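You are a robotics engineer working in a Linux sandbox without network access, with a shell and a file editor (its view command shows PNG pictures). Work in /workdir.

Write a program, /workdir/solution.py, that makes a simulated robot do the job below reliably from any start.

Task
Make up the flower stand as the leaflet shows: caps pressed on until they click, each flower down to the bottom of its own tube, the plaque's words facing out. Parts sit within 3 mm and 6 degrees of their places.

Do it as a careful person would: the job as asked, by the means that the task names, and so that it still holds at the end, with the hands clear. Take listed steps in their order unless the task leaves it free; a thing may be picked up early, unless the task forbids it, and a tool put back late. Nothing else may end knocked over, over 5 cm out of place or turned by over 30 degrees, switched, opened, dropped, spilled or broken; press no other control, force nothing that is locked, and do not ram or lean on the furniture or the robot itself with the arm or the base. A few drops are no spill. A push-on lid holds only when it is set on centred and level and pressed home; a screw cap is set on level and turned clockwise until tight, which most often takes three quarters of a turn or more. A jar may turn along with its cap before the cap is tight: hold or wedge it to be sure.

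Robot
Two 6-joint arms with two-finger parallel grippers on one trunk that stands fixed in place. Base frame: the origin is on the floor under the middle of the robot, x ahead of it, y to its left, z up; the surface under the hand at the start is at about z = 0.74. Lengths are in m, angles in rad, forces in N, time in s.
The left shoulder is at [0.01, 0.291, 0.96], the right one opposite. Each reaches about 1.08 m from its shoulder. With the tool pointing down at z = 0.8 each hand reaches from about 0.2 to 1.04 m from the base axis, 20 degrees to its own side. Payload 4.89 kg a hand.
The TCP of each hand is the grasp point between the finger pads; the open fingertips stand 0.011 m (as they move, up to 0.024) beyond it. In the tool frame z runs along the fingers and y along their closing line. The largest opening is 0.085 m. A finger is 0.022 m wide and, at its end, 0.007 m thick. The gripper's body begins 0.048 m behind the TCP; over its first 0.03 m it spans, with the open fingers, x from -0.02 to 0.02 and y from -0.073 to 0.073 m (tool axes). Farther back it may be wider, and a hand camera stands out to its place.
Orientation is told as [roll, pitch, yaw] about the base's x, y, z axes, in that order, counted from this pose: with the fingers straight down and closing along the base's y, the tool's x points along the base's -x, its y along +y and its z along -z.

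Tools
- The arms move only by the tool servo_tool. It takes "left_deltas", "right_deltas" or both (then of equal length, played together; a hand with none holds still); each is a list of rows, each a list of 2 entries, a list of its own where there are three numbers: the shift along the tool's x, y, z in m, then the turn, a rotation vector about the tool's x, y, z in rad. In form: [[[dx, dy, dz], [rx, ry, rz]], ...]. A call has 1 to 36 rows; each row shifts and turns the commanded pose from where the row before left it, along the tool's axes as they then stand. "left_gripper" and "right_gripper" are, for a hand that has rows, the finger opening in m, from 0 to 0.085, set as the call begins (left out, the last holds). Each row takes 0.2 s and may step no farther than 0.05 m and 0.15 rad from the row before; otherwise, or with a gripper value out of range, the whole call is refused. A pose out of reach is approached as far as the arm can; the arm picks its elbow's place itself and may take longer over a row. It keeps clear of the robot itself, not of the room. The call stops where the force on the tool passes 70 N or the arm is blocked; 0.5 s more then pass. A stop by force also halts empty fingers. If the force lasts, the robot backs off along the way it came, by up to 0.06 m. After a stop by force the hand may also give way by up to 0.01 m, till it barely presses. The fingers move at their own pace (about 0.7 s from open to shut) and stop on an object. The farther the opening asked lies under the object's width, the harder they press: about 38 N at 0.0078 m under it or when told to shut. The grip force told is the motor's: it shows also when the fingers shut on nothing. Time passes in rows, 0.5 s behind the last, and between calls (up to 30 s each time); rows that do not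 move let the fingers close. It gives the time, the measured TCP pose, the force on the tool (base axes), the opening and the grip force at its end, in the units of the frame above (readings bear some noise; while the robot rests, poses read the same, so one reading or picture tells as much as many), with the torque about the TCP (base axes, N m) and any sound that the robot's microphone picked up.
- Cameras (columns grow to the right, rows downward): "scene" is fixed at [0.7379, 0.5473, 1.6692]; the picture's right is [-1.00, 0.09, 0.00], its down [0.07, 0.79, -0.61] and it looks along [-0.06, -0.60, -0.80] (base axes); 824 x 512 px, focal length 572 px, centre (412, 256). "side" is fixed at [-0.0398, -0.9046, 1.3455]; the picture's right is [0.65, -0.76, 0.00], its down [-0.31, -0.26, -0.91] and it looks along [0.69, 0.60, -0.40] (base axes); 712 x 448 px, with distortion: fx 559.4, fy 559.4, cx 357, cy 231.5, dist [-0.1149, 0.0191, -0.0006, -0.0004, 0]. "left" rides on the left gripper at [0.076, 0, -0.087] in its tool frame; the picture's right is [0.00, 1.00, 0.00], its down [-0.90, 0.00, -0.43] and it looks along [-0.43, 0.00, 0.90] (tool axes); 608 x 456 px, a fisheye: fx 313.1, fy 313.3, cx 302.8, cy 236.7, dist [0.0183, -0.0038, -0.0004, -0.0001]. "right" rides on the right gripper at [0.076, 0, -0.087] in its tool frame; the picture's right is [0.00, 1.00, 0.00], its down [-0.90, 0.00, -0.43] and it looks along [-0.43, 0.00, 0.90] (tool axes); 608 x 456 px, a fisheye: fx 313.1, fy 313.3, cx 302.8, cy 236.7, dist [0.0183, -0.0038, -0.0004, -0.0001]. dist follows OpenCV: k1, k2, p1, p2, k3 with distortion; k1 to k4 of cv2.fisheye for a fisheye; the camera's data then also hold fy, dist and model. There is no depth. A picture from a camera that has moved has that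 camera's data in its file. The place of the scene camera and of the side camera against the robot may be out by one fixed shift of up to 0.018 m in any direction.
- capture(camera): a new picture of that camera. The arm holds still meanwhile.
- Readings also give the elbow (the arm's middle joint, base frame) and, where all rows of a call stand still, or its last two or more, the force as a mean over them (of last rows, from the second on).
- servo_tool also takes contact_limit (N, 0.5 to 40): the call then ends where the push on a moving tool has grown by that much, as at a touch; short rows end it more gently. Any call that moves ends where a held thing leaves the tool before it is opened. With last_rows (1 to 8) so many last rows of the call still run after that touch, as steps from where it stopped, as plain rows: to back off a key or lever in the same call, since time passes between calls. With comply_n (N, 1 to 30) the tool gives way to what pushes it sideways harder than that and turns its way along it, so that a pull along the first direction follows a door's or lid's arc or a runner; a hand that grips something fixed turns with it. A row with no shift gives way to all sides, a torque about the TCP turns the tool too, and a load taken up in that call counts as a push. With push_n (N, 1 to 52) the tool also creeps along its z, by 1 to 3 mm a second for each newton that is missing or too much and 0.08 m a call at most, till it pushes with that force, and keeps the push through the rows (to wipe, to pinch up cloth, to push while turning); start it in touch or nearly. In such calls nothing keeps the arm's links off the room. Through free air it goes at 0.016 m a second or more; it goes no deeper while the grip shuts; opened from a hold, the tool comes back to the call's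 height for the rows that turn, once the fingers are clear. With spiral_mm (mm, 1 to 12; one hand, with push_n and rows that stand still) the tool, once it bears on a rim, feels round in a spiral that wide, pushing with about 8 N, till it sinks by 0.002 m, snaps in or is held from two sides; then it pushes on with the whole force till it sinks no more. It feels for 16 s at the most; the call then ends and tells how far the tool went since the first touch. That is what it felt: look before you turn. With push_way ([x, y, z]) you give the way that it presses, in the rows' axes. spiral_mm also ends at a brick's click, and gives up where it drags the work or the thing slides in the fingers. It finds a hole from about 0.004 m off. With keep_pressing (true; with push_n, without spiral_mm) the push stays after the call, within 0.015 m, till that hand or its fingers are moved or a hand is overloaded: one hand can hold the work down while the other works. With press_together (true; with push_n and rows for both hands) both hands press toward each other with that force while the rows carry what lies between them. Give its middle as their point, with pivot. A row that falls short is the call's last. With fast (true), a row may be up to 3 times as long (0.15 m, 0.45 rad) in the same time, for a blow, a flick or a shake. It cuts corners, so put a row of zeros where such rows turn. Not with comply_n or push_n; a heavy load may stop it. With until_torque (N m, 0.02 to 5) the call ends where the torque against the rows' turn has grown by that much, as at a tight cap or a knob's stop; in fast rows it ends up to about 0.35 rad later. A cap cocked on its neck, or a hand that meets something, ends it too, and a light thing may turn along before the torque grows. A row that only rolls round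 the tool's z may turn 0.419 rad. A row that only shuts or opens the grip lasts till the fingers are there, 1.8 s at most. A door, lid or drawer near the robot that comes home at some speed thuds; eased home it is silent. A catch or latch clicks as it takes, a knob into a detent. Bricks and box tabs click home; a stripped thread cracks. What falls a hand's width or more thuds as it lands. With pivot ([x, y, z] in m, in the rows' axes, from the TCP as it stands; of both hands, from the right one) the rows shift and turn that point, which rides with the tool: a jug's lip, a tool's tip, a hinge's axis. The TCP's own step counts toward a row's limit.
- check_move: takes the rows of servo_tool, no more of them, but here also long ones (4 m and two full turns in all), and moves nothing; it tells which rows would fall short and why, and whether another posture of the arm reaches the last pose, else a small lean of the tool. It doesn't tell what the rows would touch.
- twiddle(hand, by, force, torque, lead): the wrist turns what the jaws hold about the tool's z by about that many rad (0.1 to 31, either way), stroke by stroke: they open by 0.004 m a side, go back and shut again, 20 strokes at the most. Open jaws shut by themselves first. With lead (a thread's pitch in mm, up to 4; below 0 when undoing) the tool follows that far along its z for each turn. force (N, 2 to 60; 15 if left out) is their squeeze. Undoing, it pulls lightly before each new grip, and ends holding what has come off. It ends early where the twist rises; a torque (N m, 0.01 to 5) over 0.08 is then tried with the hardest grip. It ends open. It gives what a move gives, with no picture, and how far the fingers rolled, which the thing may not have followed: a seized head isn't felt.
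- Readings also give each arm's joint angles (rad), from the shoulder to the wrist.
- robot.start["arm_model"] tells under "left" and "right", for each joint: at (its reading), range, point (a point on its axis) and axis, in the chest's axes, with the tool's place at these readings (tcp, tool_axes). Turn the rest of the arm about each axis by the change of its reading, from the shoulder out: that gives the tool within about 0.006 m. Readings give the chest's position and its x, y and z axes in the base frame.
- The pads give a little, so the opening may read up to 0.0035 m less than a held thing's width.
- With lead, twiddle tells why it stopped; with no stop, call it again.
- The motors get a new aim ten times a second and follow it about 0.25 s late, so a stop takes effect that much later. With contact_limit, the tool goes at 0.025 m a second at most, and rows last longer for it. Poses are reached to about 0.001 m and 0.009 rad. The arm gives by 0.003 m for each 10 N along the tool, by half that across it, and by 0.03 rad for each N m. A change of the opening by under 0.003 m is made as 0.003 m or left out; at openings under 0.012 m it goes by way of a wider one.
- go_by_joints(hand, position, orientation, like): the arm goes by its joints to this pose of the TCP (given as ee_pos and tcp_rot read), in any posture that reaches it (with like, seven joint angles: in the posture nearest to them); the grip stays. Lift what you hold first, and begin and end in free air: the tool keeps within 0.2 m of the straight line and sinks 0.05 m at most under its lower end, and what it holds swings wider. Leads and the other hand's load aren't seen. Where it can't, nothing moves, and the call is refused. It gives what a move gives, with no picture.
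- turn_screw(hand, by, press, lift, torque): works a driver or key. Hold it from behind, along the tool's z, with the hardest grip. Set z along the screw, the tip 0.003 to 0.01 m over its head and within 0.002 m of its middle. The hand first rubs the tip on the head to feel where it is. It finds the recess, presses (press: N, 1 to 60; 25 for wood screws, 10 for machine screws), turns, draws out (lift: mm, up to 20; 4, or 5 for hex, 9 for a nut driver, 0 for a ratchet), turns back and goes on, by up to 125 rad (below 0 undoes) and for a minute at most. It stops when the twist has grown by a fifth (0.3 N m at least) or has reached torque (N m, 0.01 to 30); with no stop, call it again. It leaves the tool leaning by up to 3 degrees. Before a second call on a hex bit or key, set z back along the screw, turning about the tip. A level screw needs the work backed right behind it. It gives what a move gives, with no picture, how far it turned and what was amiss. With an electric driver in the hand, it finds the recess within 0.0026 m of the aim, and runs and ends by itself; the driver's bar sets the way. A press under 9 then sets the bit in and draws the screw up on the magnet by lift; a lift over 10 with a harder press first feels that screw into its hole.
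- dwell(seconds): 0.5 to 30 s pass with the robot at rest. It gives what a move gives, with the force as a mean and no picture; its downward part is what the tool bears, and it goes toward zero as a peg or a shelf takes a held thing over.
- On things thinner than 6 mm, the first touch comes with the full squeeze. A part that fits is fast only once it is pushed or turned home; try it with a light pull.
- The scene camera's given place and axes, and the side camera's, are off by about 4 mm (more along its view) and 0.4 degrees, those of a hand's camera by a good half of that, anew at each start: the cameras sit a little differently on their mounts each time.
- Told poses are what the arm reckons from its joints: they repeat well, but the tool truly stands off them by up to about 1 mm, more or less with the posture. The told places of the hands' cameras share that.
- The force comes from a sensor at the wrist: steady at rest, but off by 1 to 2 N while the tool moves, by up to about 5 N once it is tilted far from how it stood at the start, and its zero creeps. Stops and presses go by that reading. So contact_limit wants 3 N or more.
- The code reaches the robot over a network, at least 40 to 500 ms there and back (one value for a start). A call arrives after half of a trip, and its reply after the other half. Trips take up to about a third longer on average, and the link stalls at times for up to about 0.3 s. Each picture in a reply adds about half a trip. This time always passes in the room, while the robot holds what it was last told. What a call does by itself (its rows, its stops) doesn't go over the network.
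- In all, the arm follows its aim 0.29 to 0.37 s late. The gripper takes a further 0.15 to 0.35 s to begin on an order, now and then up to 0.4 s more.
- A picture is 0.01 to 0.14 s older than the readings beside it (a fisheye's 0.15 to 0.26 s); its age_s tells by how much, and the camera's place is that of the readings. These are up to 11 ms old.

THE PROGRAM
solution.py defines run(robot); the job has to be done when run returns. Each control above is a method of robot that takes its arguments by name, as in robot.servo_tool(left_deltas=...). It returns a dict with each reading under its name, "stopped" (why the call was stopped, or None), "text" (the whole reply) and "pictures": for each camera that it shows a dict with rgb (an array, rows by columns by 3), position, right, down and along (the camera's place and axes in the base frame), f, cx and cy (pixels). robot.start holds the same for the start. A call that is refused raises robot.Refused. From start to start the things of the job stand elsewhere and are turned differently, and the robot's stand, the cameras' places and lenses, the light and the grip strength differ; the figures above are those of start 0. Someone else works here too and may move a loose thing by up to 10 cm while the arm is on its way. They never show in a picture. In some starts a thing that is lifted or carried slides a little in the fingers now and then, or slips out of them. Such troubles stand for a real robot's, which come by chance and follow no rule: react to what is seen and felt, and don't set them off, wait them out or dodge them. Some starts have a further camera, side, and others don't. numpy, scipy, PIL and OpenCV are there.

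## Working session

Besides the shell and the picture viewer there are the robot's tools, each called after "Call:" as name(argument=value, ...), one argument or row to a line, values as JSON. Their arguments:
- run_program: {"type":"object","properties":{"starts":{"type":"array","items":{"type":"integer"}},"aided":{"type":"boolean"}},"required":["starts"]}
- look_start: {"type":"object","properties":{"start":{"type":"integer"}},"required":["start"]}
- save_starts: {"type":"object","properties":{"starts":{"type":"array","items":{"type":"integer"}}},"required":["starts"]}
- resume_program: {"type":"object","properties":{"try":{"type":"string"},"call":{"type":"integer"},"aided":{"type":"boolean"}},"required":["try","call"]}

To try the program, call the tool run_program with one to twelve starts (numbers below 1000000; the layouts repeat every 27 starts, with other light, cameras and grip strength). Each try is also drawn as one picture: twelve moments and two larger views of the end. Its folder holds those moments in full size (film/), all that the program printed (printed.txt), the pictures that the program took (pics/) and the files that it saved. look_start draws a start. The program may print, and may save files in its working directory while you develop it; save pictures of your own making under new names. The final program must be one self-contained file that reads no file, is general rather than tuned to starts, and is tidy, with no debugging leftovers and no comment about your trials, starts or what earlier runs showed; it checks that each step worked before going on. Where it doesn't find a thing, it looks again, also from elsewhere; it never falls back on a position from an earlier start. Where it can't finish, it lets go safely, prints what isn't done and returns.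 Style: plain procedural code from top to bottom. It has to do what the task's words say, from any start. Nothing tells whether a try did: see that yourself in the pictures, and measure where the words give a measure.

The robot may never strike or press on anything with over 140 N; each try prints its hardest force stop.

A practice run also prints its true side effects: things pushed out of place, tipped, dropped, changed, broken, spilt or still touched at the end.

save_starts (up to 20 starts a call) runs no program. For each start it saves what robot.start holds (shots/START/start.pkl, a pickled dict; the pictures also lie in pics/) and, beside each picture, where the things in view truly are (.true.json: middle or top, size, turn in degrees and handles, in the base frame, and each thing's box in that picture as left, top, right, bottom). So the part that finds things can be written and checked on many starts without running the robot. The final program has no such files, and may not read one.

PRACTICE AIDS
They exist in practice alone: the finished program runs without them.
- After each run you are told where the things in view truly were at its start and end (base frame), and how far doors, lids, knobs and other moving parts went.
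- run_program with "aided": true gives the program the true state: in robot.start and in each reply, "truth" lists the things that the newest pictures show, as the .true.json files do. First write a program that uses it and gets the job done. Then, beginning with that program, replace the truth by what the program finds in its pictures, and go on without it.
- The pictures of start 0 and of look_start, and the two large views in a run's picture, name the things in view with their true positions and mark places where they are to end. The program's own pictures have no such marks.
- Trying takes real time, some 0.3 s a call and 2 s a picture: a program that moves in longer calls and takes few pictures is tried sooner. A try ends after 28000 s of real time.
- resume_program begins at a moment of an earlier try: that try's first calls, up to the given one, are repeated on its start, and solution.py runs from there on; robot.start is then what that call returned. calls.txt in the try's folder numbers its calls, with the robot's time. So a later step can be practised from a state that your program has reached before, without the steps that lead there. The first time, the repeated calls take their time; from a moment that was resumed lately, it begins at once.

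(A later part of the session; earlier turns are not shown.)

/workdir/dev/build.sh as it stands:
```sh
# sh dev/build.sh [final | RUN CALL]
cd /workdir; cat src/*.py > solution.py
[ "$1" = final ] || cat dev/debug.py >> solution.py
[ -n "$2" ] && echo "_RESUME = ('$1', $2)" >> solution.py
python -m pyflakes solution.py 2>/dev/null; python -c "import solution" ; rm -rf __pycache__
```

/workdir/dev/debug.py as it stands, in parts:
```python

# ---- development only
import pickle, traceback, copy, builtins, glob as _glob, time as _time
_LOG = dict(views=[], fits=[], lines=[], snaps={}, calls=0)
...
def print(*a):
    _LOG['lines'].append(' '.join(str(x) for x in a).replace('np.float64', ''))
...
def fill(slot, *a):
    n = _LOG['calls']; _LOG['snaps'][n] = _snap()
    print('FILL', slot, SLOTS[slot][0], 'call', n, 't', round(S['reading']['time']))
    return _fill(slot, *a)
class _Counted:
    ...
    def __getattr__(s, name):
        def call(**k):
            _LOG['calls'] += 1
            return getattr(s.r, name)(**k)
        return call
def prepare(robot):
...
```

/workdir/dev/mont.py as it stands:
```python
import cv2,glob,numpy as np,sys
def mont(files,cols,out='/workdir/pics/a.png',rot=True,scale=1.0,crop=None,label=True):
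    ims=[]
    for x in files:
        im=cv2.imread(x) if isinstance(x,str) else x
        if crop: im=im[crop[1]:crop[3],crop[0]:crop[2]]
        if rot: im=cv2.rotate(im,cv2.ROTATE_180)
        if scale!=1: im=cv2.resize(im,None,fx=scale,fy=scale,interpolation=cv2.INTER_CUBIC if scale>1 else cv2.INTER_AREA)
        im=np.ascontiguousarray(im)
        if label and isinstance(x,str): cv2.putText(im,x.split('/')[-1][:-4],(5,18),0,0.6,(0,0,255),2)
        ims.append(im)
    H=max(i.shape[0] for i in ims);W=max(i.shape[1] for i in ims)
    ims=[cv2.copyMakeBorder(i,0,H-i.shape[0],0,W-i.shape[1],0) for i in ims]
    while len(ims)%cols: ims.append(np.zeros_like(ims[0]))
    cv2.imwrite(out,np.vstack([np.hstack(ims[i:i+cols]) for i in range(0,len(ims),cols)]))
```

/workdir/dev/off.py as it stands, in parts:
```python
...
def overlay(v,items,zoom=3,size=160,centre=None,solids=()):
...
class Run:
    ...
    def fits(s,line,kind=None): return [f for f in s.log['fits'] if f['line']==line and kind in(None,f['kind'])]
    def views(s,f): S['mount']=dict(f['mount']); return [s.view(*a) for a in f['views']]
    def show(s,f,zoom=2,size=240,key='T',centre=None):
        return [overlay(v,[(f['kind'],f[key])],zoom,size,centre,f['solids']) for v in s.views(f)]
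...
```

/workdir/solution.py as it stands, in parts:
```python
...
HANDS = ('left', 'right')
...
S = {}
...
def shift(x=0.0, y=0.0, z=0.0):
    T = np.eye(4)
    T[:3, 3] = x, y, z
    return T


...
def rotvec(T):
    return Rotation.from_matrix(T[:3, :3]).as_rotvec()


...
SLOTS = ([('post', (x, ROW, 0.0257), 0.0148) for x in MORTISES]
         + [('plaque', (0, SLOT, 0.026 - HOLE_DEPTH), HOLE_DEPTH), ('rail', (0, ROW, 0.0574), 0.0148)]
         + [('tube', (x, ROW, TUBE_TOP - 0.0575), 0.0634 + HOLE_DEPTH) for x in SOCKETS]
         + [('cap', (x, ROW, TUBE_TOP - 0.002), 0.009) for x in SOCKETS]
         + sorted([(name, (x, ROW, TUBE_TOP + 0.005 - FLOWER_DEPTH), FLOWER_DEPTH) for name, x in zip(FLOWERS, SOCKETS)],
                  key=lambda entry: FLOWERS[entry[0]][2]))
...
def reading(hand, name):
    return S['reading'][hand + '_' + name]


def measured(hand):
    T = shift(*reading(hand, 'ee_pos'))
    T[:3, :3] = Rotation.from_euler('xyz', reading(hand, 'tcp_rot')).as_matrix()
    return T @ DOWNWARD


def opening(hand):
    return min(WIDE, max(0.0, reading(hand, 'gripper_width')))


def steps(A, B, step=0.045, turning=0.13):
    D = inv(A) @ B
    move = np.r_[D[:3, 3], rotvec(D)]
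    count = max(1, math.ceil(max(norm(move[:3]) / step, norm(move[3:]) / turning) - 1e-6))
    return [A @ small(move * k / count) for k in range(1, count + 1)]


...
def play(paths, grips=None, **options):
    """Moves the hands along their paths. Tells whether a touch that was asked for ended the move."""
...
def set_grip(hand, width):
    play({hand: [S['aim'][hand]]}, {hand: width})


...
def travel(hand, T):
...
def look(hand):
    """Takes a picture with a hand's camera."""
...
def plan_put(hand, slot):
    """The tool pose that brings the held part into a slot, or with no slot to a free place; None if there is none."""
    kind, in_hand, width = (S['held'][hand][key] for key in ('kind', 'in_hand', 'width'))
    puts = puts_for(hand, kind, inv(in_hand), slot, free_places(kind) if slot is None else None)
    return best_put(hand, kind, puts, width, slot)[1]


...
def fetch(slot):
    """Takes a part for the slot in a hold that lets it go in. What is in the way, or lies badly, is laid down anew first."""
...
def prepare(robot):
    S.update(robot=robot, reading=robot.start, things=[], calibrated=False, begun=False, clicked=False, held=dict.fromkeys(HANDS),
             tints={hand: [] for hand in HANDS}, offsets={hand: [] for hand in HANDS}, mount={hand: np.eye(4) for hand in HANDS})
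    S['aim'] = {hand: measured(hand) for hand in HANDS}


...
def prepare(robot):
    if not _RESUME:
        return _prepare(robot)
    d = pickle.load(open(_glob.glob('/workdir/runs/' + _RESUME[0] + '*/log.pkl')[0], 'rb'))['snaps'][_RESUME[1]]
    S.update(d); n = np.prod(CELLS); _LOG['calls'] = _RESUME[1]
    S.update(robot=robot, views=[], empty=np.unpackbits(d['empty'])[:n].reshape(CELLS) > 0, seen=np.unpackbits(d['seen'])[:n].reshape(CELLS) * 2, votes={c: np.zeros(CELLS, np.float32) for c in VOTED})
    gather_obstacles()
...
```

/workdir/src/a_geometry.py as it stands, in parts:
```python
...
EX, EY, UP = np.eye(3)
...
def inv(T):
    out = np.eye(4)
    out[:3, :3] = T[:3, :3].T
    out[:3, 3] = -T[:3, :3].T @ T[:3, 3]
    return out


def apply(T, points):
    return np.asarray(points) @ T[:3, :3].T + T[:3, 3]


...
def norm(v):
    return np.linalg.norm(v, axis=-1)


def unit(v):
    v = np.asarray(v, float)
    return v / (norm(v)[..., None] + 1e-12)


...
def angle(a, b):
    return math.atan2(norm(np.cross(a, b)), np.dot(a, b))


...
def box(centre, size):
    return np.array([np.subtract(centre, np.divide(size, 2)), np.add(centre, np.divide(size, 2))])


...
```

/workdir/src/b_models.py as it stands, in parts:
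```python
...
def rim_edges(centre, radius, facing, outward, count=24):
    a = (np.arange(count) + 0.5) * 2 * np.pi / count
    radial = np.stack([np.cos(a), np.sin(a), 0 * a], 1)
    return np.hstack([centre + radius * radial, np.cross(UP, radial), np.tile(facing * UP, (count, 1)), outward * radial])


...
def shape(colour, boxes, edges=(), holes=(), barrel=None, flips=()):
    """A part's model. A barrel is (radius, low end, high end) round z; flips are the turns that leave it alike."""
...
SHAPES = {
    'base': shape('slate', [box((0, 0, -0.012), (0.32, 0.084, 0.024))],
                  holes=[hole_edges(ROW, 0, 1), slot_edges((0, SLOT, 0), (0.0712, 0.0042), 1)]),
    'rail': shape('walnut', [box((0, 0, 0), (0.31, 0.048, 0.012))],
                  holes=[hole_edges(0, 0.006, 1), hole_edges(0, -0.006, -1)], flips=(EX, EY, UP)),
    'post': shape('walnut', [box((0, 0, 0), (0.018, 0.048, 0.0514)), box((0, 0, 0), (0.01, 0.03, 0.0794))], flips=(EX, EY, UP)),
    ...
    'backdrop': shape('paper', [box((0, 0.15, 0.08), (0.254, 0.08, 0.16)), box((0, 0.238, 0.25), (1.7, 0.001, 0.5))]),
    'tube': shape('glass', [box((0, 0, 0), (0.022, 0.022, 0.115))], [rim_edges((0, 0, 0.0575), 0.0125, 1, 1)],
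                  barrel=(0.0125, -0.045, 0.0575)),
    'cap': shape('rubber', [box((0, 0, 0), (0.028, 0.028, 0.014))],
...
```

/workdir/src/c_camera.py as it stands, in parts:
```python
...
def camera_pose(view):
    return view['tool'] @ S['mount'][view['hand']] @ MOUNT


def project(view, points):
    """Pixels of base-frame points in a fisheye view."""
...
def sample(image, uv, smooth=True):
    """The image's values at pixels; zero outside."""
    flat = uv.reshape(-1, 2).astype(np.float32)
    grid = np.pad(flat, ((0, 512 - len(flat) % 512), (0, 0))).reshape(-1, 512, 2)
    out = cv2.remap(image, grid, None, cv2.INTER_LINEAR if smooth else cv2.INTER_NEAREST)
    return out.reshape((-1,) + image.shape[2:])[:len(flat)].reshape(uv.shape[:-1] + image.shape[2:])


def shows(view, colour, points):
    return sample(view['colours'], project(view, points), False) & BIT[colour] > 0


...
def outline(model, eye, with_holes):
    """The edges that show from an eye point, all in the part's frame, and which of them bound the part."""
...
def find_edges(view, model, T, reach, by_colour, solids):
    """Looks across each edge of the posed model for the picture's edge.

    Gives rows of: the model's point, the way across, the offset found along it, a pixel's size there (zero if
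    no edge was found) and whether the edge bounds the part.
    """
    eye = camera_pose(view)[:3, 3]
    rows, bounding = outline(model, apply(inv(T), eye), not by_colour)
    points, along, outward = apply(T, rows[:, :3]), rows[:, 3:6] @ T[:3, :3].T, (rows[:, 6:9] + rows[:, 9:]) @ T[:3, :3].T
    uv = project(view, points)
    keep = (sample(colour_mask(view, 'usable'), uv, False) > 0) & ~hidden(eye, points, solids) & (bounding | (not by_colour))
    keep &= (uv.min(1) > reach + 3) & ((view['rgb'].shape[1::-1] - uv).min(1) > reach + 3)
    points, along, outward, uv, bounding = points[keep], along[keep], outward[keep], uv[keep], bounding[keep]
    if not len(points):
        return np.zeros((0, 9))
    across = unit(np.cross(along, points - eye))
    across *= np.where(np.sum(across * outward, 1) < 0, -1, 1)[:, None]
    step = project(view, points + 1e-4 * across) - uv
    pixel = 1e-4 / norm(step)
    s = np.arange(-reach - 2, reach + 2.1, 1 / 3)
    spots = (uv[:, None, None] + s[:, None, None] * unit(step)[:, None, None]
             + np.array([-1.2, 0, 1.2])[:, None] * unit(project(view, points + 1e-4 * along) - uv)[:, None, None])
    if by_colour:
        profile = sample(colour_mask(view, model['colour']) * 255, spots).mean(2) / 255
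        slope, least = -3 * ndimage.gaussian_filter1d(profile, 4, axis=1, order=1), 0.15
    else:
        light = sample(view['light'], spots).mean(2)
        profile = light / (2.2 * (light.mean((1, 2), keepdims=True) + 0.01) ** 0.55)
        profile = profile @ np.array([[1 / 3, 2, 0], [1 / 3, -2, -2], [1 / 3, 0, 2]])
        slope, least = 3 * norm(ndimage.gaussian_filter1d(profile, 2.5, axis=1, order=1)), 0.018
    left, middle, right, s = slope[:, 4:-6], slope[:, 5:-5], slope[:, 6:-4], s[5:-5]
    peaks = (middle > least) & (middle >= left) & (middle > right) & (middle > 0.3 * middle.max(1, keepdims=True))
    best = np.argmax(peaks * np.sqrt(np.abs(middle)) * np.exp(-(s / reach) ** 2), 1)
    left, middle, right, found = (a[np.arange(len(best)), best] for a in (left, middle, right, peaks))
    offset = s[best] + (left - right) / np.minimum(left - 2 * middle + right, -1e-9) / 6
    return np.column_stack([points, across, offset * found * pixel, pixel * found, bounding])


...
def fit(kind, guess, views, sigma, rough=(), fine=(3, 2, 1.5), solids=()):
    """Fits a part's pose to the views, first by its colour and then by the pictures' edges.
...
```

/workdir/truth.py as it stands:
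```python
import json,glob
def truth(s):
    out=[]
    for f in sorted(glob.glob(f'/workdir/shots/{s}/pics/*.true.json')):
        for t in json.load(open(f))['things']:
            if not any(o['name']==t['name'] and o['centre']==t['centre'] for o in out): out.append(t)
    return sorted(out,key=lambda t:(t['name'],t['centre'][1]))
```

```bash
cd /workdir && sed -n '/FILL 8/,$p' runs/031_start4/log.txt | grep -v "  base \[\|  put 0" | sed 's/  */ /g' | cut -c1-130 | head -75; echo; sed -n '/FILL 8/,/FILL 12/p' runs/031_start1/log.txt | grep -v "  base \[\|  put 0" | sed 's/  */ /g' | cut -c1-110
```

```text
125 FILL 8 cap call 340 t 615
126 look cap 0.91 [0.9 9.2]
127 plan left 0.04 [0.734 0.451 0.768] 1 0.055
128 grip 18.5 34.8
130 short 1.6 14 [-0.5, -1.6, 0.5]
132 mate 0.7 [0.7, 0.3]
133 measure 0.42 [ 0.4 -0.1 -1.3] [ 0. -4.4 -0. ]
135 mate 0.67 [0.8, 0.4]
136 measure 0.79 [-0.2 -0. 0.4] [ 0.3 -3.2 -0. ]
137 TROUBLE stopped in row 3 (left hand): the force on the tool passed its limit at 76 N (the readings are from after the stop)
138 short 4.7 6 [-0.4, 0.3, 0.1]
140 seated [(0.17), (0.15), (0.3)] [ 0.4 0.3 12.3] 0.6
142 seated [(0.18), (0.16), (0.27)] [ 0.7 -0.7 -0.2] 0.6
144 seated [(0.12), (0.1), (0.27)] [ 0.4 0. 12.3] 0.0
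146 seated [(0.24), (0.22), (0.35)] [-1.3 0.6 13. ] 0.6
147 missing []
148 FILL 8 cap call 407 t 725
149 look cap 0.46 [ 1.2 16.8]
150 plan left 0.58 [0.787 0.152 0.857] 20 0.055
151 grip 18.5 34.8
152 put 30 0
154 mate 0.62 [0.2, 0.8]
155 measure 0.5 [-4.5 0.3 2.3] [ 0. -210.1 0. ]
157 mate 0.68 [0.9, 1.1]
158 measure 0.56 [ 2.6 0.2 -1. ] [ -0. -211.9 0. ]
159 lower True 13.1 [-0.1, -0.4, 1.4] 18.5
160 lower True 13.2 [-0.1, -0.6, 1.7] 18.5
162 mate 0.54 [-0.2, 0.8]
163 measure 0.57 [ 0.3 1. -2. ] [ -0.3 -134.7 -0. ]
164 lower True 11.8 [-0.2, -0.7, 1.8] 17.8
165 lower True 11.7 [-0.6, -0.4, 1.6] 17.8
167 mate 0.59 [-0.1, 1.0]
168 measure 0.46 [ 0.8 -0.7 -1.1] [ 0.2 30.4 -0. ]
169 lower True 10.9 [0.0, -0.3, 0.9] 17.8
170 lower True 10.7 [-0.2, -0.5, 1.8] 17.8
172 mate 0.58 [-0.0, 0.7]
173 measure 0.4 [0.4 0.2 0.1] [ 0. 34. 0.]
174 lower True 11.2 [-0.1, -0.5, 1.2] 17.8
175 lower True 11.1 [-0.3, -1.0, 1.4] 17.8
177 mate 0.68 [-0.5, 0.4]
178 measure 0.32 [-0. 0.1 -0.1] [0. 3.4 0. ]
179 lower True 10.9 [-0.4, -0.8, 1.0] 17.8
180 lower True 10.8 [-0.7, -0.9, 1.6] 17.8
182 mate 0.66 [-0.7, 0.4]
183 measure 0.46 [-0.5 -0.1 0. ] [-0.1 22.1 0. ]
184 lower True 11.3 [-0.6, -0.9, 1.1] 17.8
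185 lower True 11.2 [-0.5, -0.8, 1.6] 17.8
187 mate 0.59 [-0.6, 0.4]
188 measure 0.43 [-0.3 -0.4 0.1] [0.1 4.2 0. ]
189 lower True 11.4 [-0.4, -1.1, 0.6] 17.8
190 lower True 11.4 [-0.5, -0.7, 1.6] 17.8
192 mate 0.61 [-0.2, 0.4]
193 measure 0.45 [-0.1 0. 0.3] [-0.1 4.9 -0. ]
194 lower True 12.0 [-0.5, -0.7, 0.7] 17.8
195 lower True 11.9 [-0.4, -0.3, 1.7] 17.8
197 mate 0.68 [-0.1, 0.5]
198 measure 0.52 [ 1.3 -0.1 0.6] [1.000e-01 1.763e+02 0.000e+00]
199 lower True 14.2 [-0.9, -0.7, 0.5] 17.5
200 lower True 14.2 [-0.9, -0.5, 0.6] 17.8
202 mate 0.65 [0.6, 0.5]
203 measure 0.5 [-0.9 0.3 -0.4] [ -0.2 -43.4 0. ]
204 lower True 14.2 [-0.7, -0.5, 1.1] 17.5
205 lower True 14.2 [-0.8, -0.8, 1.1] 17.5
207 mate 0.64 [1.0, -0.3]
208 measure 0.59 [-0.1 0.6 0.4] [ -0.2 -11.3 -0. ]
209 lower True 14.2 [-0.5, -0.4, 1.2] 17.5
210 lower True 14.2 [-0.7, -0.4, 1.6] 17.5
212 mate 0.62 [1.0, -1.2]
213 measure 0.42 [-0.5 -0.1 -1.5] [ -0.1 -21.8 0. ]
214 lower True 12.3 [-0.9, -1.0, 1.1] 17.5
215 lower True 12.3 [-0.8, -0.9, 1.0] 17.5
216 TROUBLE the cap does not go in
217 FILL 8 cap call 540 t 904
218 put 9 0
219 short 120.2 29 [-0.8, -0.1, -0.6]

113 FILL 8 cap call 296 t 616
114 look cap 0.94 [ 2.1 11.7]
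115 plan right 0.04 [0.525 0.214 0.767] 1 0.055
116 grip 18.5 32.0
119 mate 0.65 [1.2, 0.5]
120 measure 0.54 [ 1. 0.5 -0.7] [ 0.1 -77.2 -0. ]
122 mate 0.61 [1.0, 0.5]
123 measure 0.85 [ 0.4 -1.4 0.7] [ 0.9 50.1 0. ]
124 lower True 2.4 [0.7, 0.4, 1.8] 31.6
125 press False [0.9, 0.5, 18.3]
127 seated [(0.84), (0.88), (0.34)] [1.2 0.9 0.6] 0.7
128 FILL 9 cap call 332 t 686
129 look cap 0.92 [0.4 9.4]
130 plan left 0.04 [0.43 0.063 0.766] 0 0.055
131 grip 17.6 31.8
134 mate 0.51 [-0.1, 0.3]
135 measure 0.5 [-1.2 -0.6 0.4] [0.1 9.3 0. ]
137 mate 0.56 [-0.5, 0.3]
138 measure 0.82 [-0.1 0.8 -0.2] [-0.3 -6.8 0. ]
139 lower True 1.4 [-0.4, 0.0, 0.9] 30.5
140 press False [-1.2, 0.8, 19.1]
142 seated [(0.93), (0.93), (0.31)] [-0.6 0.2 1.9] 0.1
143 press 25 True -16.4
145 seated [(0.9), (0.83), (0.25)] [ 0.2 -0.7 0.9] 0.3
146 FILL 10 cap call 370 t 766
147 look cap 0.88 [ 1.2 11.7]
148 plan left 0.09 [0.71 0.063 0.767] 0 0.055
149 grip 18.5 31.5
152 mate 0.58 [-0.1, 0.4]
153 measure 0.55 [-0. 0.5 -0.9] [-0.2 96.7 0. ]
155 mate 0.42 [-0.3, 0.4]
156 measure 0.76 [-0.8 -0.4 1.2] [ -0.3 -61.6 0. ]
157 lower True 2.3 [-0.7, 0.8, 1.3] 31.6
158 press True [-0.6, 0.5, 16.1]
160 seated [(0.92), (0.89), (0.4)] [-0.2 0.3 0.9] 0.4
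161 FILL 11 cap call 400 t 828
162 look cap 0.91 [1. 9.2]
163 plan left 0.32 [0.665 0.36 0.767] 0 0.045
164 grip 18.5 31.4
167 mate 0.53 [0.7, 0.6]
168 measure 0.51 [-5.8 0.7 3.4] [ -0.4 -208.1 -0. ]
170 mate 0.35 [0.9, 0.8]
171 measure 0.75 [ 3. -0.5 -3.7] [ 0.3 1.1 -0. ]
172 lower True 6.8 [0.5, 0.1, -0.4] 31.6
173 lower True 5.5 [0.9, 0.2, -0.3] 31.6
175 mate 0.48 [0.7, 0.5]
176 measure 0.73 [ 0.2 -0.2 -0.7] [ 0.1 2.4 -0. ]
177 lower True 5.4 [0.5, 0.1, -0.4] 31.6
178 lower True 4.7 [0.9, -0.4, -0.6] 31.6
180 mate 0.5 [0.1, 0.4]
181 measure 0.69 [ 0.6 0.3 -0.3] [-0.1 28.7 -0. ]
182 lower True 6.1 [0.6, 0.3, 0.5] 31.6
183 lower True 3.8 [0.1, 0.1, 0.9] 31.6
184 press True [0.3, -0.2, 11.6]
186 seated [(0.91), (0.59), (0.38)] [-0.1 -0. 0.2] 0.2
187 FILL 12 gerbera call 448 t 913
```

```bash
cd /workdir && cat > dev/t6.py <<'EOF'
exec(open('/workdir/dev/off.py').read())
R=Run('031_start4'); ims=[]
for line in (133,136):
    f=R.fits(line,'cap')[0]; ims+=R.show(f,3,100)
R=Run('031_start3')
for line in (79,82):
    f=R.fits(line,'tube')[0]; ims+=R.show(f,1.2,250,centre=apply(f['T'],(0,0,-.01)))
mont(ims,4,rot=True)
EOF
python dev/t6.py; sed -n 352,372p runs/031_start4/calls.txt | tr '\n' ';'; grep -h -i "cap\|grip" runs/01[5-7]_start4/printed.txt | cut -c1-160 | head -40
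```

```text
352 637.2 s servo_tool;353 638.8 s servo_tool;354 640.7 s servo_tool;355 644.5 s servo_tool;356 649.5 s servo_tool;357 650.6 s servo_tool;358 650.7 s capture;359 650.9 s capture;360 653.5 s servo_tool;361 653.6 s capture;362 653.9 s capture;363 655.2 s servo_tool;364 656.4 s servo_tool;365 657.7 s servo_tool;366 659.0 s servo_tool;367 660.2 s servo_tool;368 661.2 s servo_tool;369 663.3 s servo_tool;370 669.7 s servo_tool;371 670.8 s servo_tool;372 672.5 s servo_tool;
```

View /workdir/pics/a.png

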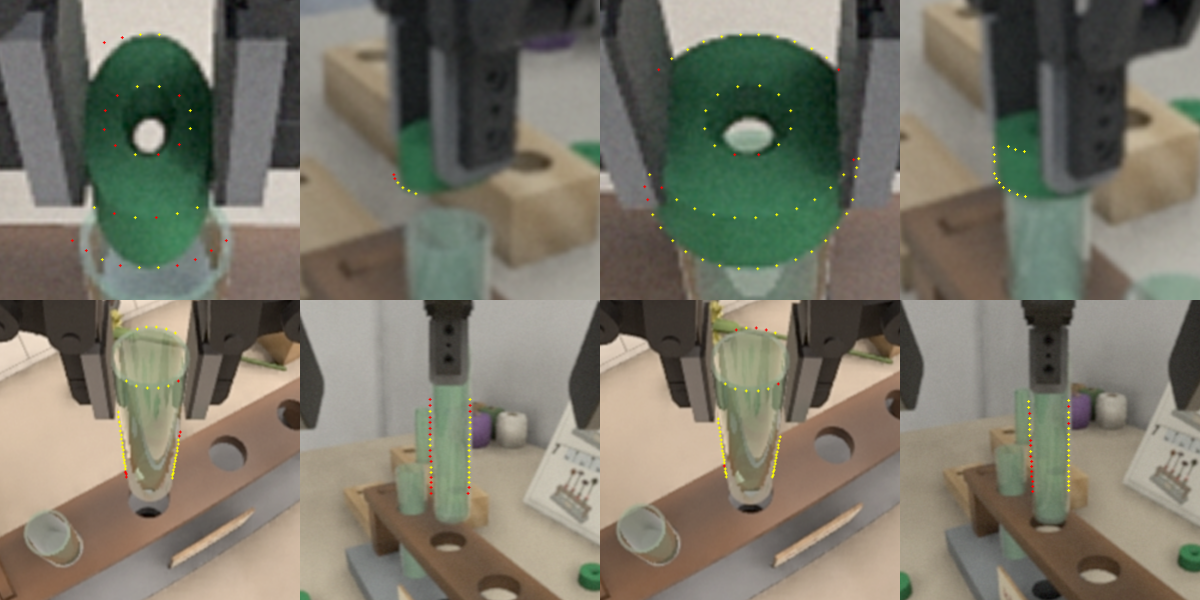

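```bash
cd /workdir && cat > dev/t6.py <<'EOF'
exec(open('/workdir/dev/off.py').read())
ims=[]
for run,n in (('031_start3',3),('031_start1',1),('031_start4',1),('031_start6',1),('031_start6',5)):
    R=Run(run); fs=[f for f in R.log['fits'] if f['kind']=='tube' and len(f['views'])==2 and f['fine']==(5,3,2,1.5)]
    f=fs[n]; V=R.views(f); v=max(V,key=lambda v:norm(camera_pose(v)[:3,3]-f['T'][:3,3]))
    c=project(v,apply(f['T'],(0,0,-.018))); im=overlay(v,[('tube',f['T'])],5,None)
    ims.append(cv2.getRectSubPix(im,(250,700),tuple(map(float,c*5)))); print(run,f['support'],norm(camera_pose(v)[:3,3]-f['T'][:3,3]))
mont(ims,5,rot=True)
EOF
python dev/t6.py
```

```text
031_start3 0.7368421052631579 0.24332158330668777
031_start1 0.8181818181818182 0.24275083169459452
031_start4 0.6296296296296297 0.24374237255846998
031_start6 0.7894736842105263 0.24373600057341782
031_start6 0.5866666666666667 0.24365757073797184
```

View /workdir/pics/a.png

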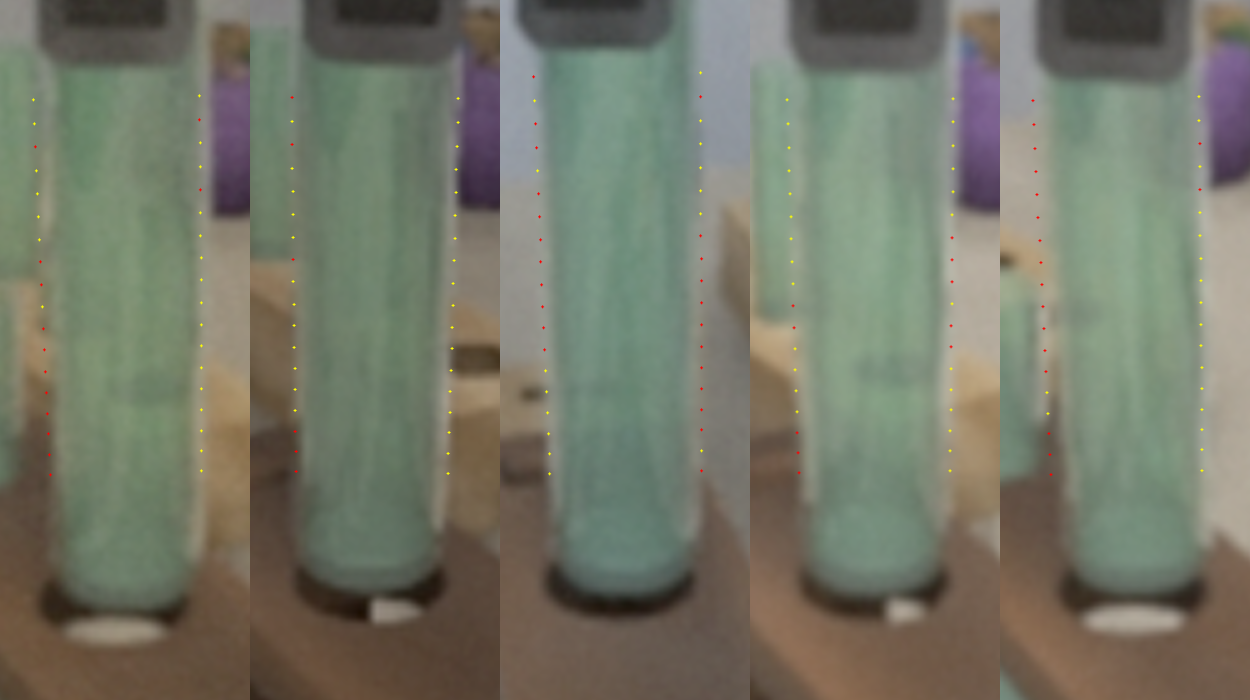

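```bash
cd /workdir && cat > dev/t6.py <<'EOF'
exec(open('/workdir/dev/off.py').read())
def green(v,p):
    l=np.log(sample(v['light'],project(v,p))+0.01)/2.2; return l[...,1]-(l[...,0]+l[...,2])/2
xs=np.arange(-18,18.1,.25)*1e-3
def edges(prof):
    d=ndimage.gaussian_filter1d(prof,3,order=1)*4
    L=np.argmax(d*(xs<-.006)*(xs>-.015)); Rr=np.argmin(d*(xs>.006)*(xs<.015)); return (xs[Rr]-xs[L])*500,(xs[Rr]+xs[L])*500,d[L],-d[Rr],prof[72]
rows=[]
for run in ('031_start3','031_start1','031_start4','031_start6','026_start2'):
    R=Run(run); fs=[f for f in R.log['fits'] if f['kind']=='tube' and len(f['views'])<=3]
    for f in fs[:60:2]:
        mode='held' if f['fine']==(5,3,2,1.5) else 'mate' if f['fine']==(3,2,1.5) else 'look' if f['fine']==(4,2.5,1.5) else 'other'
        if mode=='other': continue
        for v in R.views(f):
            T=f['T']; eye=camera_pose(v)[:3,3]
            zs=np.arange(-.04,.02,.004) if mode=='held' else np.arange(.03,.05,.002) if mode=='mate' else np.arange(.0,.04,.002)
            c=apply(T,zs[:,None]*UP); a=unit(np.cross(T[:3,2],eye-c[0])); P=c[:,None]+xs[None,:,None]*a
            if shows(v,'usable',P).mean()<.95: continue
            rows.append((mode,np.degrees(angle(T[:3,2],eye-c.mean(0))),*edges(green(v,P).mean(0))))
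            if mode=='held' and rows[-1][1]>50:
                z=np.arange(-.066,-.04,.00025); pr=green(v,apply(T,z[:,None]*UP)[:,None]+np.array([-.003,0,.003])[None,:,None]*a).mean(1); d=ndimage.gaussian_filter1d(pr,3,order=1)
                print('%.1f@%.0f'%(z[np.argmax(d)]*1e3,rows[-1][1]),end=' ')
print()
for mode in ('held','mate','look'):
    for lo,hi in ((0,25),(25,35),(35,45),(45,60),(60,90)):
        r=np.array([x[2:] for x in rows if x[0]==mode and lo<=x[1]<hi])
        if len(r): print(mode,lo,hi,len(r),'radius',np.percentile(r[:,0],(10,50,90)),'offset',np.percentile(r[:,1],(10,50,90)),'slope/mm',np.percentile(r[:,2:4],(10,50))*100,'core',np.median(r[:,4]).round(3))
EOF
python dev/t6.py
```

```text
-64.8@69 -64.5@69 -64.2@69 -62.5@69 -62.2@70 -60.8@69 -62.8@69 -64.2@69 -63.2@69 -63.5@69 -64.2@69 -65.0@69 -64.8@70 -63.0@69 -63.5@72 -63.8@72 -62.8@72 -62.0@69 -64.5@69 -61.2@68 -42.5@69 -57.2@67 -52.5@68 -51.2@66 -49.0@66 -60.2@66 -58.0@69 -60.8@68 -56.0@67 -60.8@68 -55.7@67 -42.7@66 -46.7@66 -64.2@69 -63.8@68 -63.0@68 -63.5@68 -63.2@71 
held 0 25 5 radius [10.18 10.62 12.55] offset [0.1  1.62 1.85] slope/mm [1.87 2.07] core 0.085
held 25 35 13 radius [10.03 10.5  10.72] offset [-0.38  0.62  1.55] slope/mm [1.66 2.61] core 0.101
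held 60 90 38 radius [10.21 10.75 12.68] offset [-1.11  0.13  1.45] slope/mm [0.43 3.26] core 0.174
mate 0 25 1 radius [14.75 14.75 14.75] offset [0. 0. 0.] slope/mm [11.94 15.09] core 0.623
mate 25 35 7 radius [11.7  12.25 13.  ] offset [-0.85 -0.25  0.45] slope/mm [3.32 4.42] core 0.214
mate 35 45 3 radius [11.3 11.5 11.6] offset [0.15 0.25 0.65] slope/mm [4.34 4.59] core 0.177
mate 45 60 8 radius [10.44 11.12 11.32] offset [-1.16 -0.37  0.4 ] slope/mm [2.54 3.41] core 0.167
look 0 25 15 radius [ 9.75 10.62 11.12] offset [-0.63 -0.25  0.28] slope/mm [1.16 1.55] core 0.103
look 25 35 21 radius [ 9.38 10.   10.88] offset [-1.   -0.13  0.63] slope/mm [1.4 1.9] core 0.12
```

```bash
cd /workdir && python - <<'EOF'
p='/workdir/src/b_models.py'; s=open(p).read()
s=s.replace("""    'tube': shape('glass', [box((0, 0, 0), (0.022, 0.022, 0.115))], [rim_edges((0, 0, 0.0575), 0.0125, 1, 1)],
                  barrel=(0.0125, -0.045, 0.0575)),""","""    'tube': shape('glass', [box((0, 0, 0), (0.022, 0.022, 0.115))],
                  [rim_edges((0, 0, 0.0575), 0.0125, 1, 1), rim_edges((0, 0, -0.058), 0.0105, -1, 1, 16)], barrel=(0.0106, -0.055, 0.052)),""")
open(p,'w').write(s)
p='/workdir/src/c_camera.py'; s=open(p).read()
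s=s.replace("""    points, along, outward, uv, bounding = points[keep], along[keep], outward[keep], uv[keep], bounding[keep]
""","""    tinted = (rows[:, 2] < 0.055) & (model['colour'] == 'glass')
    keep &= bounding | ~tinted
    points, along, outward, uv, bounding, tinted = (a[keep] for a in (points, along, outward, uv, bounding, tinted))
""")
s=s.replace("""        slope, least = 3 * norm(ndimage.gaussian_filter1d(profile, 2.5, axis=1, order=1)), 0.018
""","""        slope, least = 3 * norm(ndimage.gaussian_filter1d(profile, 2.5, axis=1, order=1)), 0.018
        green = np.log(light[tinted] + 0.01) @ (-0.5, 1, -0.5)  # glass shows by its tint rather than by its outline
        slope[tinted] = -1.5 * ndimage.gaussian_filter1d(green, 3.5, axis=1, order=1)
""")
open(p,'w').write(s)
EOF
cat > dev/t6.py <<'EOF'
exec(open('/workdir/dev/off.py').read())
def tip(T): return apply(T,(0,0,-.0575))
for run in ('031_start3','031_start1','031_start4','031_start6','026_start2'):
    R=Run(run); fs=[f for f in R.log['fits'] if f['kind']=='tube' and f['fine']==(5,3,2,1.5)]
    seen=set(); out=[]; prev=None
    for f in fs:
        if f['line'] in seen: continue
        seen.add(f['line']); L=R.log['lines']; first=any(l.startswith('  put') for l in L[f['line']-4:f['line']]); V=R.views(f)
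        tool=min(V,key=lambda v:norm(v['tool'][:3,3]-f['T'][:3,3]))['tool']
        if first: g0=inv(tool)@f['guess']; n=0; out.append('\n  ')
        n+=1
        if n>3: continue
        T,s=fit('tube',tool@g0,V,f['sigma'],(),f['fine'],f['solids']); d=lambda P:(apply(inv(tool),tip(P))-tip(g0))*1e3
        out.append('old %s new %s %.2f |'%(d(f['T']).round(1),d(T).round(1),s))
    print(run,*out)
EOF
python dev/t6.py
```

```text
031_start3 
   old [ 3.2 -0.   0.5] new [ 3.5 -0.4 -0.7] 0.61 | old [ 3.7 -0.2  0.2] new [ 3.8 -0.4  0.4] 0.64 | 
   old [-0.4 -0.6 -0.4] new [-2.2 -1.8 -0.6] 0.51 | old [-1.9 -0.7 -3. ] new [-1.3 -1.4  0.9] 0.53 | old [-3.1  0.4 -4.5] new [-2.1 -0.9  1. ] 0.52 |
031_start1 
   old [-2.7  1.3 -0.3] new [-1.7 -0.7  1.2] 0.43 | old [-2.7  1.4 -0.2] new [-1.8  0.2  0.3] 0.46 | 
   old [-1.   1.   0.3] new [-0.4 -1.2 -0.7] 0.53 | old [-0.9  0.9  0.5] new [-0.3 -0.5 -0.2] 0.47 | 
   old [0.2 0.3 0.5] new [-0.2 -1.1 -2.2] 0.46 | old [-1.2  0.3  0.5] new [ 0.  -0.7 -1.3] 0.54 | 
   old [ 1.1 -0.5 -0.3] new [ 1.7 -2.3 -2.1] 0.55 | old [ 0.4 -0.7 -0.5] new [ 2.1 -1.9 -1.2] 0.52 | old [ 1.4 -0.4 -0.8] new [ 2.9 -1.7 -0.9] 0.54 |
031_start4 
   old [-1.6 -0.   1. ] new [-2.9 -0.7  0.4] 0.61 | old [-3.   0.   0.8] new [-2.3 -0.3  1.6] 0.56 | 
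   old [-0.  -1.4  0.8] new [ 0.3 -0.6  0.8] 0.55 | old [-0.3 -1.6  0.5] new [-0.  -0.7  1. ] 0.57 | 
   old [0.1 0.4 1.2] new [-0.5 -0.4  0.6] 0.46 | old [0.1 0.5 1. ] new [-0.7 -0.1  0.3] 0.45 | old [-0.5  0.2  0.7] new [-0.7 -0.3  0.2] 0.50 | 
   old [-0.6  0.3  0. ] new [ 0.5 -1.1 -0.7] 0.63 | old [-1.2  0.6 -0.1] new [ 0.8 -1.  -0.6] 0.61 |
031_start6 
   old [ 0.5  1.4 -0.3] new [ 0.1 -0.1 -0.9] 0.49 | old [ 0.2  1.6 -0.2] new [0.5 0.1 0.3] 0.49 | 
   old [-1.6 -0.1 -0.3] new [-0.9 -1.3 -1.8] 0.52 | old [-1.8 -0.1 -0.1] new [-0.5 -0.7 -0.9] 0.58 | old [-4.2  0.2 -0.5] new [-2.7 -0.6 -0.8] 0.54 | 
   old [ 0.4  0.4 -0.6] new [ 3.7  0.7 -1.5] 0.58 | old [4.2 2.3 1. ] new [ 3.7  0.1 -1.3] 0.60 | 
   old [0.9 0.6 0.4] new [-0.1 -0.1  0.5] 0.53 | old [1.  0.6 0.3] new [ 0.4 -0.   0.4] 0.59 |
026_start2 
   old [ 0.2 -0.1 -0.2] new [ 0.5 -1.1 -1.5] 0.57 | old [ 0.4 -0.1  0.2] new [ 1.1 -1.  -0.9] 0.57 | 
   old [1.4 0.3 0.2] new [ 0.8 -0.8 -1. ] 0.54 | old [0.3 0.4 0.9] new [ 1.9 -0.7 -0.2] 0.53 | 
   old [ 0.6 -0.3  0.6] new [ 1.3 -0.8 -0.3] 0.52 | old [ 1.2 -0.1  1.1] new [ 1.3 -0.9 -0.3] 0.54 | old [ 0.9 -0.2  1.3] new [ 1.3 -1.   0.2] 0.57 | 
   old [ 2.6 -0.4  0.7] new [ 2.8 -1.5  0.6] 0.47 | old [ 2.6 -0.2  1. ] new [ 2.1 -1.7  0.3] 0.56 |
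```

```bash
cd /workdir && python - <<'EOF'
p='/workdir/src/b_models.py'; s=open(p).read()
s=s.replace("""    'tube': shape('glass', [box((0, 0, 0), (0.022, 0.022, 0.115))],
                  [rim_edges((0, 0, 0.0575), 0.0125, 1, 1), rim_edges((0, 0, -0.058), 0.0105, -1, 1, 16)], barrel=(0.0106, -0.055, 0.052)),""",
"""    'tube': shape('glass', [box((0, 0, 0), (0.022, 0.022, 0.115))], [rim_edges((0, 0, 0.0575), 0.0125, 1, 1)],
                  barrel=(0.0125, -0.045, 0.0575)),
    'tint': shape('glass', [box((0, 0, 0), (0.022, 0.022, 0.115))],
                  [rim_edges((0, 0, 0.0575), 0.0125, 1, 1), rim_edges((0, 0, -0.058), 0.0105, -1, 1, 16)], barrel=(0.0106, -0.055, 0.052)),""")
open(p,'w').write(s)
p='/workdir/src/c_camera.py'; s=open(p).read()
s=s.replace("""    rows, bounding = outline(model, apply(inv(T), eye), not by_colour)
""","""    if model is SHAPES['tube'] and abs(unit(eye - T[:3, 3]) @ T[:3, 2]) < 0.7:
        model = SHAPES['tint']
    rows, bounding = outline(model, apply(inv(T), eye), not by_colour)
""")
s=s.replace("tinted = (rows[:, 2] < 0.055) & (model['colour'] == 'glass')","tinted = (rows[:, 2] < 0.055) & (model is SHAPES['tint'])")
s=s.replace("# glass shows by its tint rather than by its outline","# from the side, glass shows by its tint alone")
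open(p,'w').write(s)
EOF
python dev/t6.py
```

```text
031_start3 
   old [ 3.2 -0.   0.5] new [ 3.6 -0.  -0.7] 0.89 | old [ 3.7 -0.2  0.2] new [ 3.8 -0.1  0.6] 0.89 | 
   old [-0.4 -0.6 -0.4] new [-2.3 -0.7  0.1] 0.84 | old [-1.9 -0.7 -3. ] new [-1.3 -0.6  0.7] 0.84 | old [-3.1  0.4 -4.5] new [-2.5  0.7 -0.1] 0.78 |
031_start1 
   old [-2.7  1.3 -0.3] new [-2.1  1.4  0.1] 0.72 | old [-2.7  1.4 -0.2] new [-1.9  1.4 -0.2] 0.73 | 
   old [-1.   1.   0.3] new [-0.4  1.  -0.9] 0.84 | old [-0.9  0.9  0.5] new [-0.3  1.  -0.4] 0.81 | 
   old [0.2 0.3 0.5] new [-0.   0.4 -1.6] 0.77 | old [-1.2  0.3  0.5] new [ 0.   0.2 -0.9] 0.79 | 
   old [ 1.1 -0.5 -0.3] new [ 1.3 -0.4 -1.1] 0.86 | old [ 0.4 -0.7 -0.5] new [ 1.7 -0.5 -0.5] 0.87 | old [ 1.4 -0.4 -0.8] new [ 2.4 -0.4 -0.4] 0.85 |
031_start4 
   old [-1.6 -0.   1. ] new [-2.8  0.1  0.6] 0.87 | old [-3.   0.   0.8] new [-2.3 -0.1  1.6] 0.88 | 
   old [-0.  -1.4  0.8] new [-0.2 -1.3  0.8] 0.83 | old [-0.3 -1.6  0.5] new [-0.1 -1.3  0.7] 0.83 | 
   old [0.1 0.4 1.2] new [-1.3  0.5 -0.4] 0.80 | old [0.1 0.5 1. ] new [-0.5  0.4  0.5] 0.77 | old [-0.5  0.2  0.7] new [-0.4  0.2  0.3] 0.79 | 
   old [-0.6  0.3  0. ] new [ 0.6  0.3 -0. ] 0.84 | old [-1.2  0.6 -0.1] new [ 0.8  0.3 -0.2] 0.86 |
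031_start6 
   old [ 0.5  1.4 -0.3] new [ 0.3  1.5 -0.2] 0.74 | old [ 0.2  1.6 -0.2] new [0.9 1.4 0.9] 0.74 | 
   old [-1.6 -0.1 -0.3] new [-0.8 -0.2 -1.2] 0.76 | old [-1.8 -0.1 -0.1] new [-0.4 -0.2 -0.6] 0.87 | old [-4.2  0.2 -0.5] new [-2.7 -0.  -0.5] 0.80 | 
   old [ 0.4  0.4 -0.6] new [ 3.1  0.  -1.8] 0.62 | old [4.2 2.3 1. ] new [ 3.6 -0.3 -1.6] 0.68 | 
   old [0.9 0.6 0.4] new [0.4 0.7 0.4] 0.67 | old [1.  0.6 0.3] new [1.  0.6 0.2] 0.76 |
026_start2 
   old [ 0.2 -0.1 -0.2] new [ 0.3 -0.1 -1.2] 0.82 | old [ 0.4 -0.1  0.2] new [ 0.7 -0.1 -1. ] 0.89 | 
   old [1.4 0.3 0.2] new [ 0.7  0.3 -1. ] 0.80 | old [0.3 0.4 0.9] new [ 1.5  0.4 -0.2] 0.87 | 
   old [ 0.6 -0.3  0.6] new [ 1.1 -0.1 -0.1] 0.84 | old [ 1.2 -0.1  1.1] new [ 1.1 -0.2 -0.1] 0.82 | old [ 0.9 -0.2  1.3] new [ 1.  -0.3 -0. ] 0.86 | 
   old [ 2.6 -0.4  0.7] new [ 2.8 -0.4  0.2] 0.84 | old [ 2.6 -0.2  1. ] new [ 3.  -0.3  0.7] 0.84 |
```

```bash
cd /workdir && cat > dev/exp9.py <<'EOF'
def _run(robot):
    prepare(robot); slot = 8; depth = SLOTS[slot][2]
    hand = fetch(slot); held = S['held'][hand]
    put = plan_put(hand, slot); travel(hand, shift(z=depth + 0.02) @ put)
    def at(h, dx=0):
        play({hand: steps(S['aim'][hand], shift(dx * 1e-3, 0, depth + h * 1e-3) @ put, 0.004) + [shift(dx * 1e-3, 0, depth + h * 1e-3) @ put]})
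        return '%g/%g:%.0f,%.0f,%.0f' % (h, dx, opening(hand) * 1e3, reading(hand, 'gripper_force'), norm(reading(hand, 'force')))
    print('down', *[at(h) for h in (16, 14, 12, 11, 10, 9, 8, 7, 6, 5, 4, 3, 2)])
    print('side', *[at(3, dx) for dx in (2, 4, 6, 8, 10, 13, 16, 10, 6, 3, 0)])
    print('up', *[at(h) for h in (4, 5, 6, 7, 8, 9, 10, 12, 14, 17, 20)])
    for w in (22, 25, 27):
        set_grip(hand, w * 1e-3)
        print('light', w, *[at(h) for h in (20, 20, 12, 8, 5, 3, 3)])
        set_grip(hand, 0); print(at(3), at(20)); look(hand)
EOF
sh dev/build.sh 031_start1 296; cat dev/exp9.py >> solution.py
```

```text
(no output)
```

Call:
resume_program(
  try="031_start1",
  call=296,
)

```text
start 1: the program ran to its end; ended at 750 s after 88 calls; force stops 0; side effects: ts cap1 is still touched; picture: runs/032_start1/film.png
truly, at the start (base frame, m): slate stand base middle [0.62, -0.053, 0.752], turned -87.0 degrees; stand post middle [0.693, 0.451, 0.78], turned -114.0 degrees; stand post middle [0.351, 0.169, 0.78], turned 3.0 degrees; top rail middle [0.509, 0.01, 0.746], turned -96.0 degrees; water tube middle [0.744, 0.383, 0.805], turned -87.0 degrees; short rose middle [0.469, -0.274, 0.752], turned 167.0 degrees; water tube middle [0.747, 0.323, 0.805], turned -87.0 degrees; short daisy middle [0.849, -0.434, 0.754], turned 180.0 degrees; water tube middle [0.751, 0.263, 0.805], turned -87.0 degrees; short gerbera middle [0.682, -0.548, 0.755], turned -24.0 degrees; water tube middle [0.754, 0.204, 0.805], turned -87.0 degrees; short carnation middle [0.617, -0.471, 0.754], turned 177.0 degrees; gift plaque middle [0.595, -0.29, 0.772], turned -83.0 degrees; tube cap middle [0.664, 0.36, 0.747], turned 157.0 degrees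; tube cap middle [0.526, 0.214, 0.747], turned -156.0 degrees; tube cap middle [0.429, 0.064, 0.747], turned 3.0 degrees
truly, at the end (base frame, m): slate stand base middle [0.62, -0.053, 0.752], turned -87.0 degrees; stand post middle [0.621, 0.084, 0.79], turned -87.0 degrees; stand post middle [0.635, -0.19, 0.79], turned -87.0 degrees; top rail middle [0.628, -0.052, 0.822], turned -87.0 degrees; water tube middle [0.633, -0.145, 0.805], turned -146.0 degrees; short rose middle [0.469, -0.274, 0.752], turned 167.0 degrees; water tube middle [0.629, -0.083, 0.805], turned -159.0 degrees; short daisy middle [0.849, -0.434, 0.754], turned 180.0 degrees; water tube middle [0.626, -0.022, 0.805], turned -84.0 degrees; short gerbera middle [0.682, -0.548, 0.755], turned -24.0 degrees; water tube middle [0.624, 0.04, 0.805], turned -84.0 degrees; short carnation middle [0.617, -0.471, 0.754], turned 177.0 degrees; gift plaque middle [0.59, -0.054, 0.774], turned -87.0 degrees; tube cap middle [0.664, 0.36, 0.747], turned 157.0 degrees; tube cap middle [0.625, 0.039, 0.89], turned -169.0 degrees; tube cap middle [0.429, 0.064, 0.747], turned 3.0 degrees
placed 8 cpu 5 |
```

```bash
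cd /workdir && cat runs/032*/log.txt
```

```text
0   look cap 0.95 [1.9 7.6]
1   plan right 0.04 [0.525 0.214 0.767] 1 0.055
2   grip 18.5 32.1
3 down 16/0:18,32,1 14/0:18,32,1 12/0:30,33,1 11/0:32,32,1 10/0:32,32,1 9/0:32,32,2 8/0:32,32,1 7/0:32,32,1 6/0:32,32,1 5/0:32,31,1 4/0:32,32,1 3/0:32,32,1 2/0:32,32,1
4 side 3/2:32,31,0 3/4:32,32,0 3/6:32,32,0 3/8:32,32,1 3/10:32,31,1 3/13:32,32,1 3/16:32,32,1 3/10:32,32,1 3/6:32,32,1 3/3:32,32,1 3/0:32,32,1
5 up 4/0:32,32,1 5/0:32,32,1 6/0:32,32,1 7/0:32,31,1 8/0:32,32,1 9/0:32,32,1 10/0:32,32,1 12/0:32,32,1 14/0:32,31,1 17/0:32,33,1 20/0:32,32,1
6 light 22 20/0:32,32,1 20/0:32,32,1 12/0:32,32,1 8/0:32,32,1 5/0:32,31,1 3/0:32,32,1 3/0:32,32,1
7 3/0:32,32,1 20/0:32,32,1
8 light 25 20/0:32,32,1 20/0:32,32,1 12/0:32,32,1 8/0:32,32,1 5/0:32,32,1 3/0:32,32,1 3/0:32,32,1
9 3/0:32,32,1 20/0:32,32,1
10 light 27 20/0:32,20,0 20/0:32,20,1 12/0:32,20,1 8/0:32,19,1 5/0:32,20,1 3/0:32,20,1 3/0:32,20,1
11 3/0:32,31,1 20/0:32,32,1
```

```bash
cd /workdir && python - <<'EOF'
p='/workdir/dev/debug.py'; s=open(p).read()
s=s.replace("""            return getattr(s.r, name)(**k)
""","""            r = getattr(s.r, name)(**k)
            if name == 'servo_tool':
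                _LOG.setdefault('moves', []).append(dict(call=_LOG['calls'], line=len(_LOG['lines']), rows={h: len(k.get(h + '_deltas', [])) for h in HANDS}, opts={a: b for a, b in k.items() if 'deltas' not in a}, aim=dict(S['aim']), r={a: b for a, b in r.items() if a != 'pictures'}))
            return r
""")
open(p,'w').write(s)
old=open('/workdir/runs/031_start4/solution.py').read()
old=old[:old.index('# ---- development only')]+s+"_RESUME = ('031_start4', 340)\n"+'''
def _run(robot):
    prepare(robot)
    try: fill(8)
    except Trouble as t: print('TROUBLE', t); look('left'); look('right')
'''
open('/workdir/solution.py','w').write(old)
open('/workdir/dev/off.py','a').write('''def moves(R,a,b):
    for m in R.log['moves']:
        if a<=m['line']<=b:
            S['reading']=m['r']
            for h in HANDS:
                if m['rows'][h]:
                    M=measured(h); D=inv(m['aim'][h])@M
                    print(m['call'],'L%d'%m['line'],h[0],m['rows'][h],M[:3,3].round(4)*1e3,'miss',((M-m['aim'][h])[:3,3]*1e3).round(1),(rotvec(D)*1e3).round(),'F',reading(h,'force'),'w%.1f'%(opening(h)*1e3),m['opts'] or '',(m['r']['stopped'] or '')[:150])
''')
EOF
```

```text
(no output)
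```

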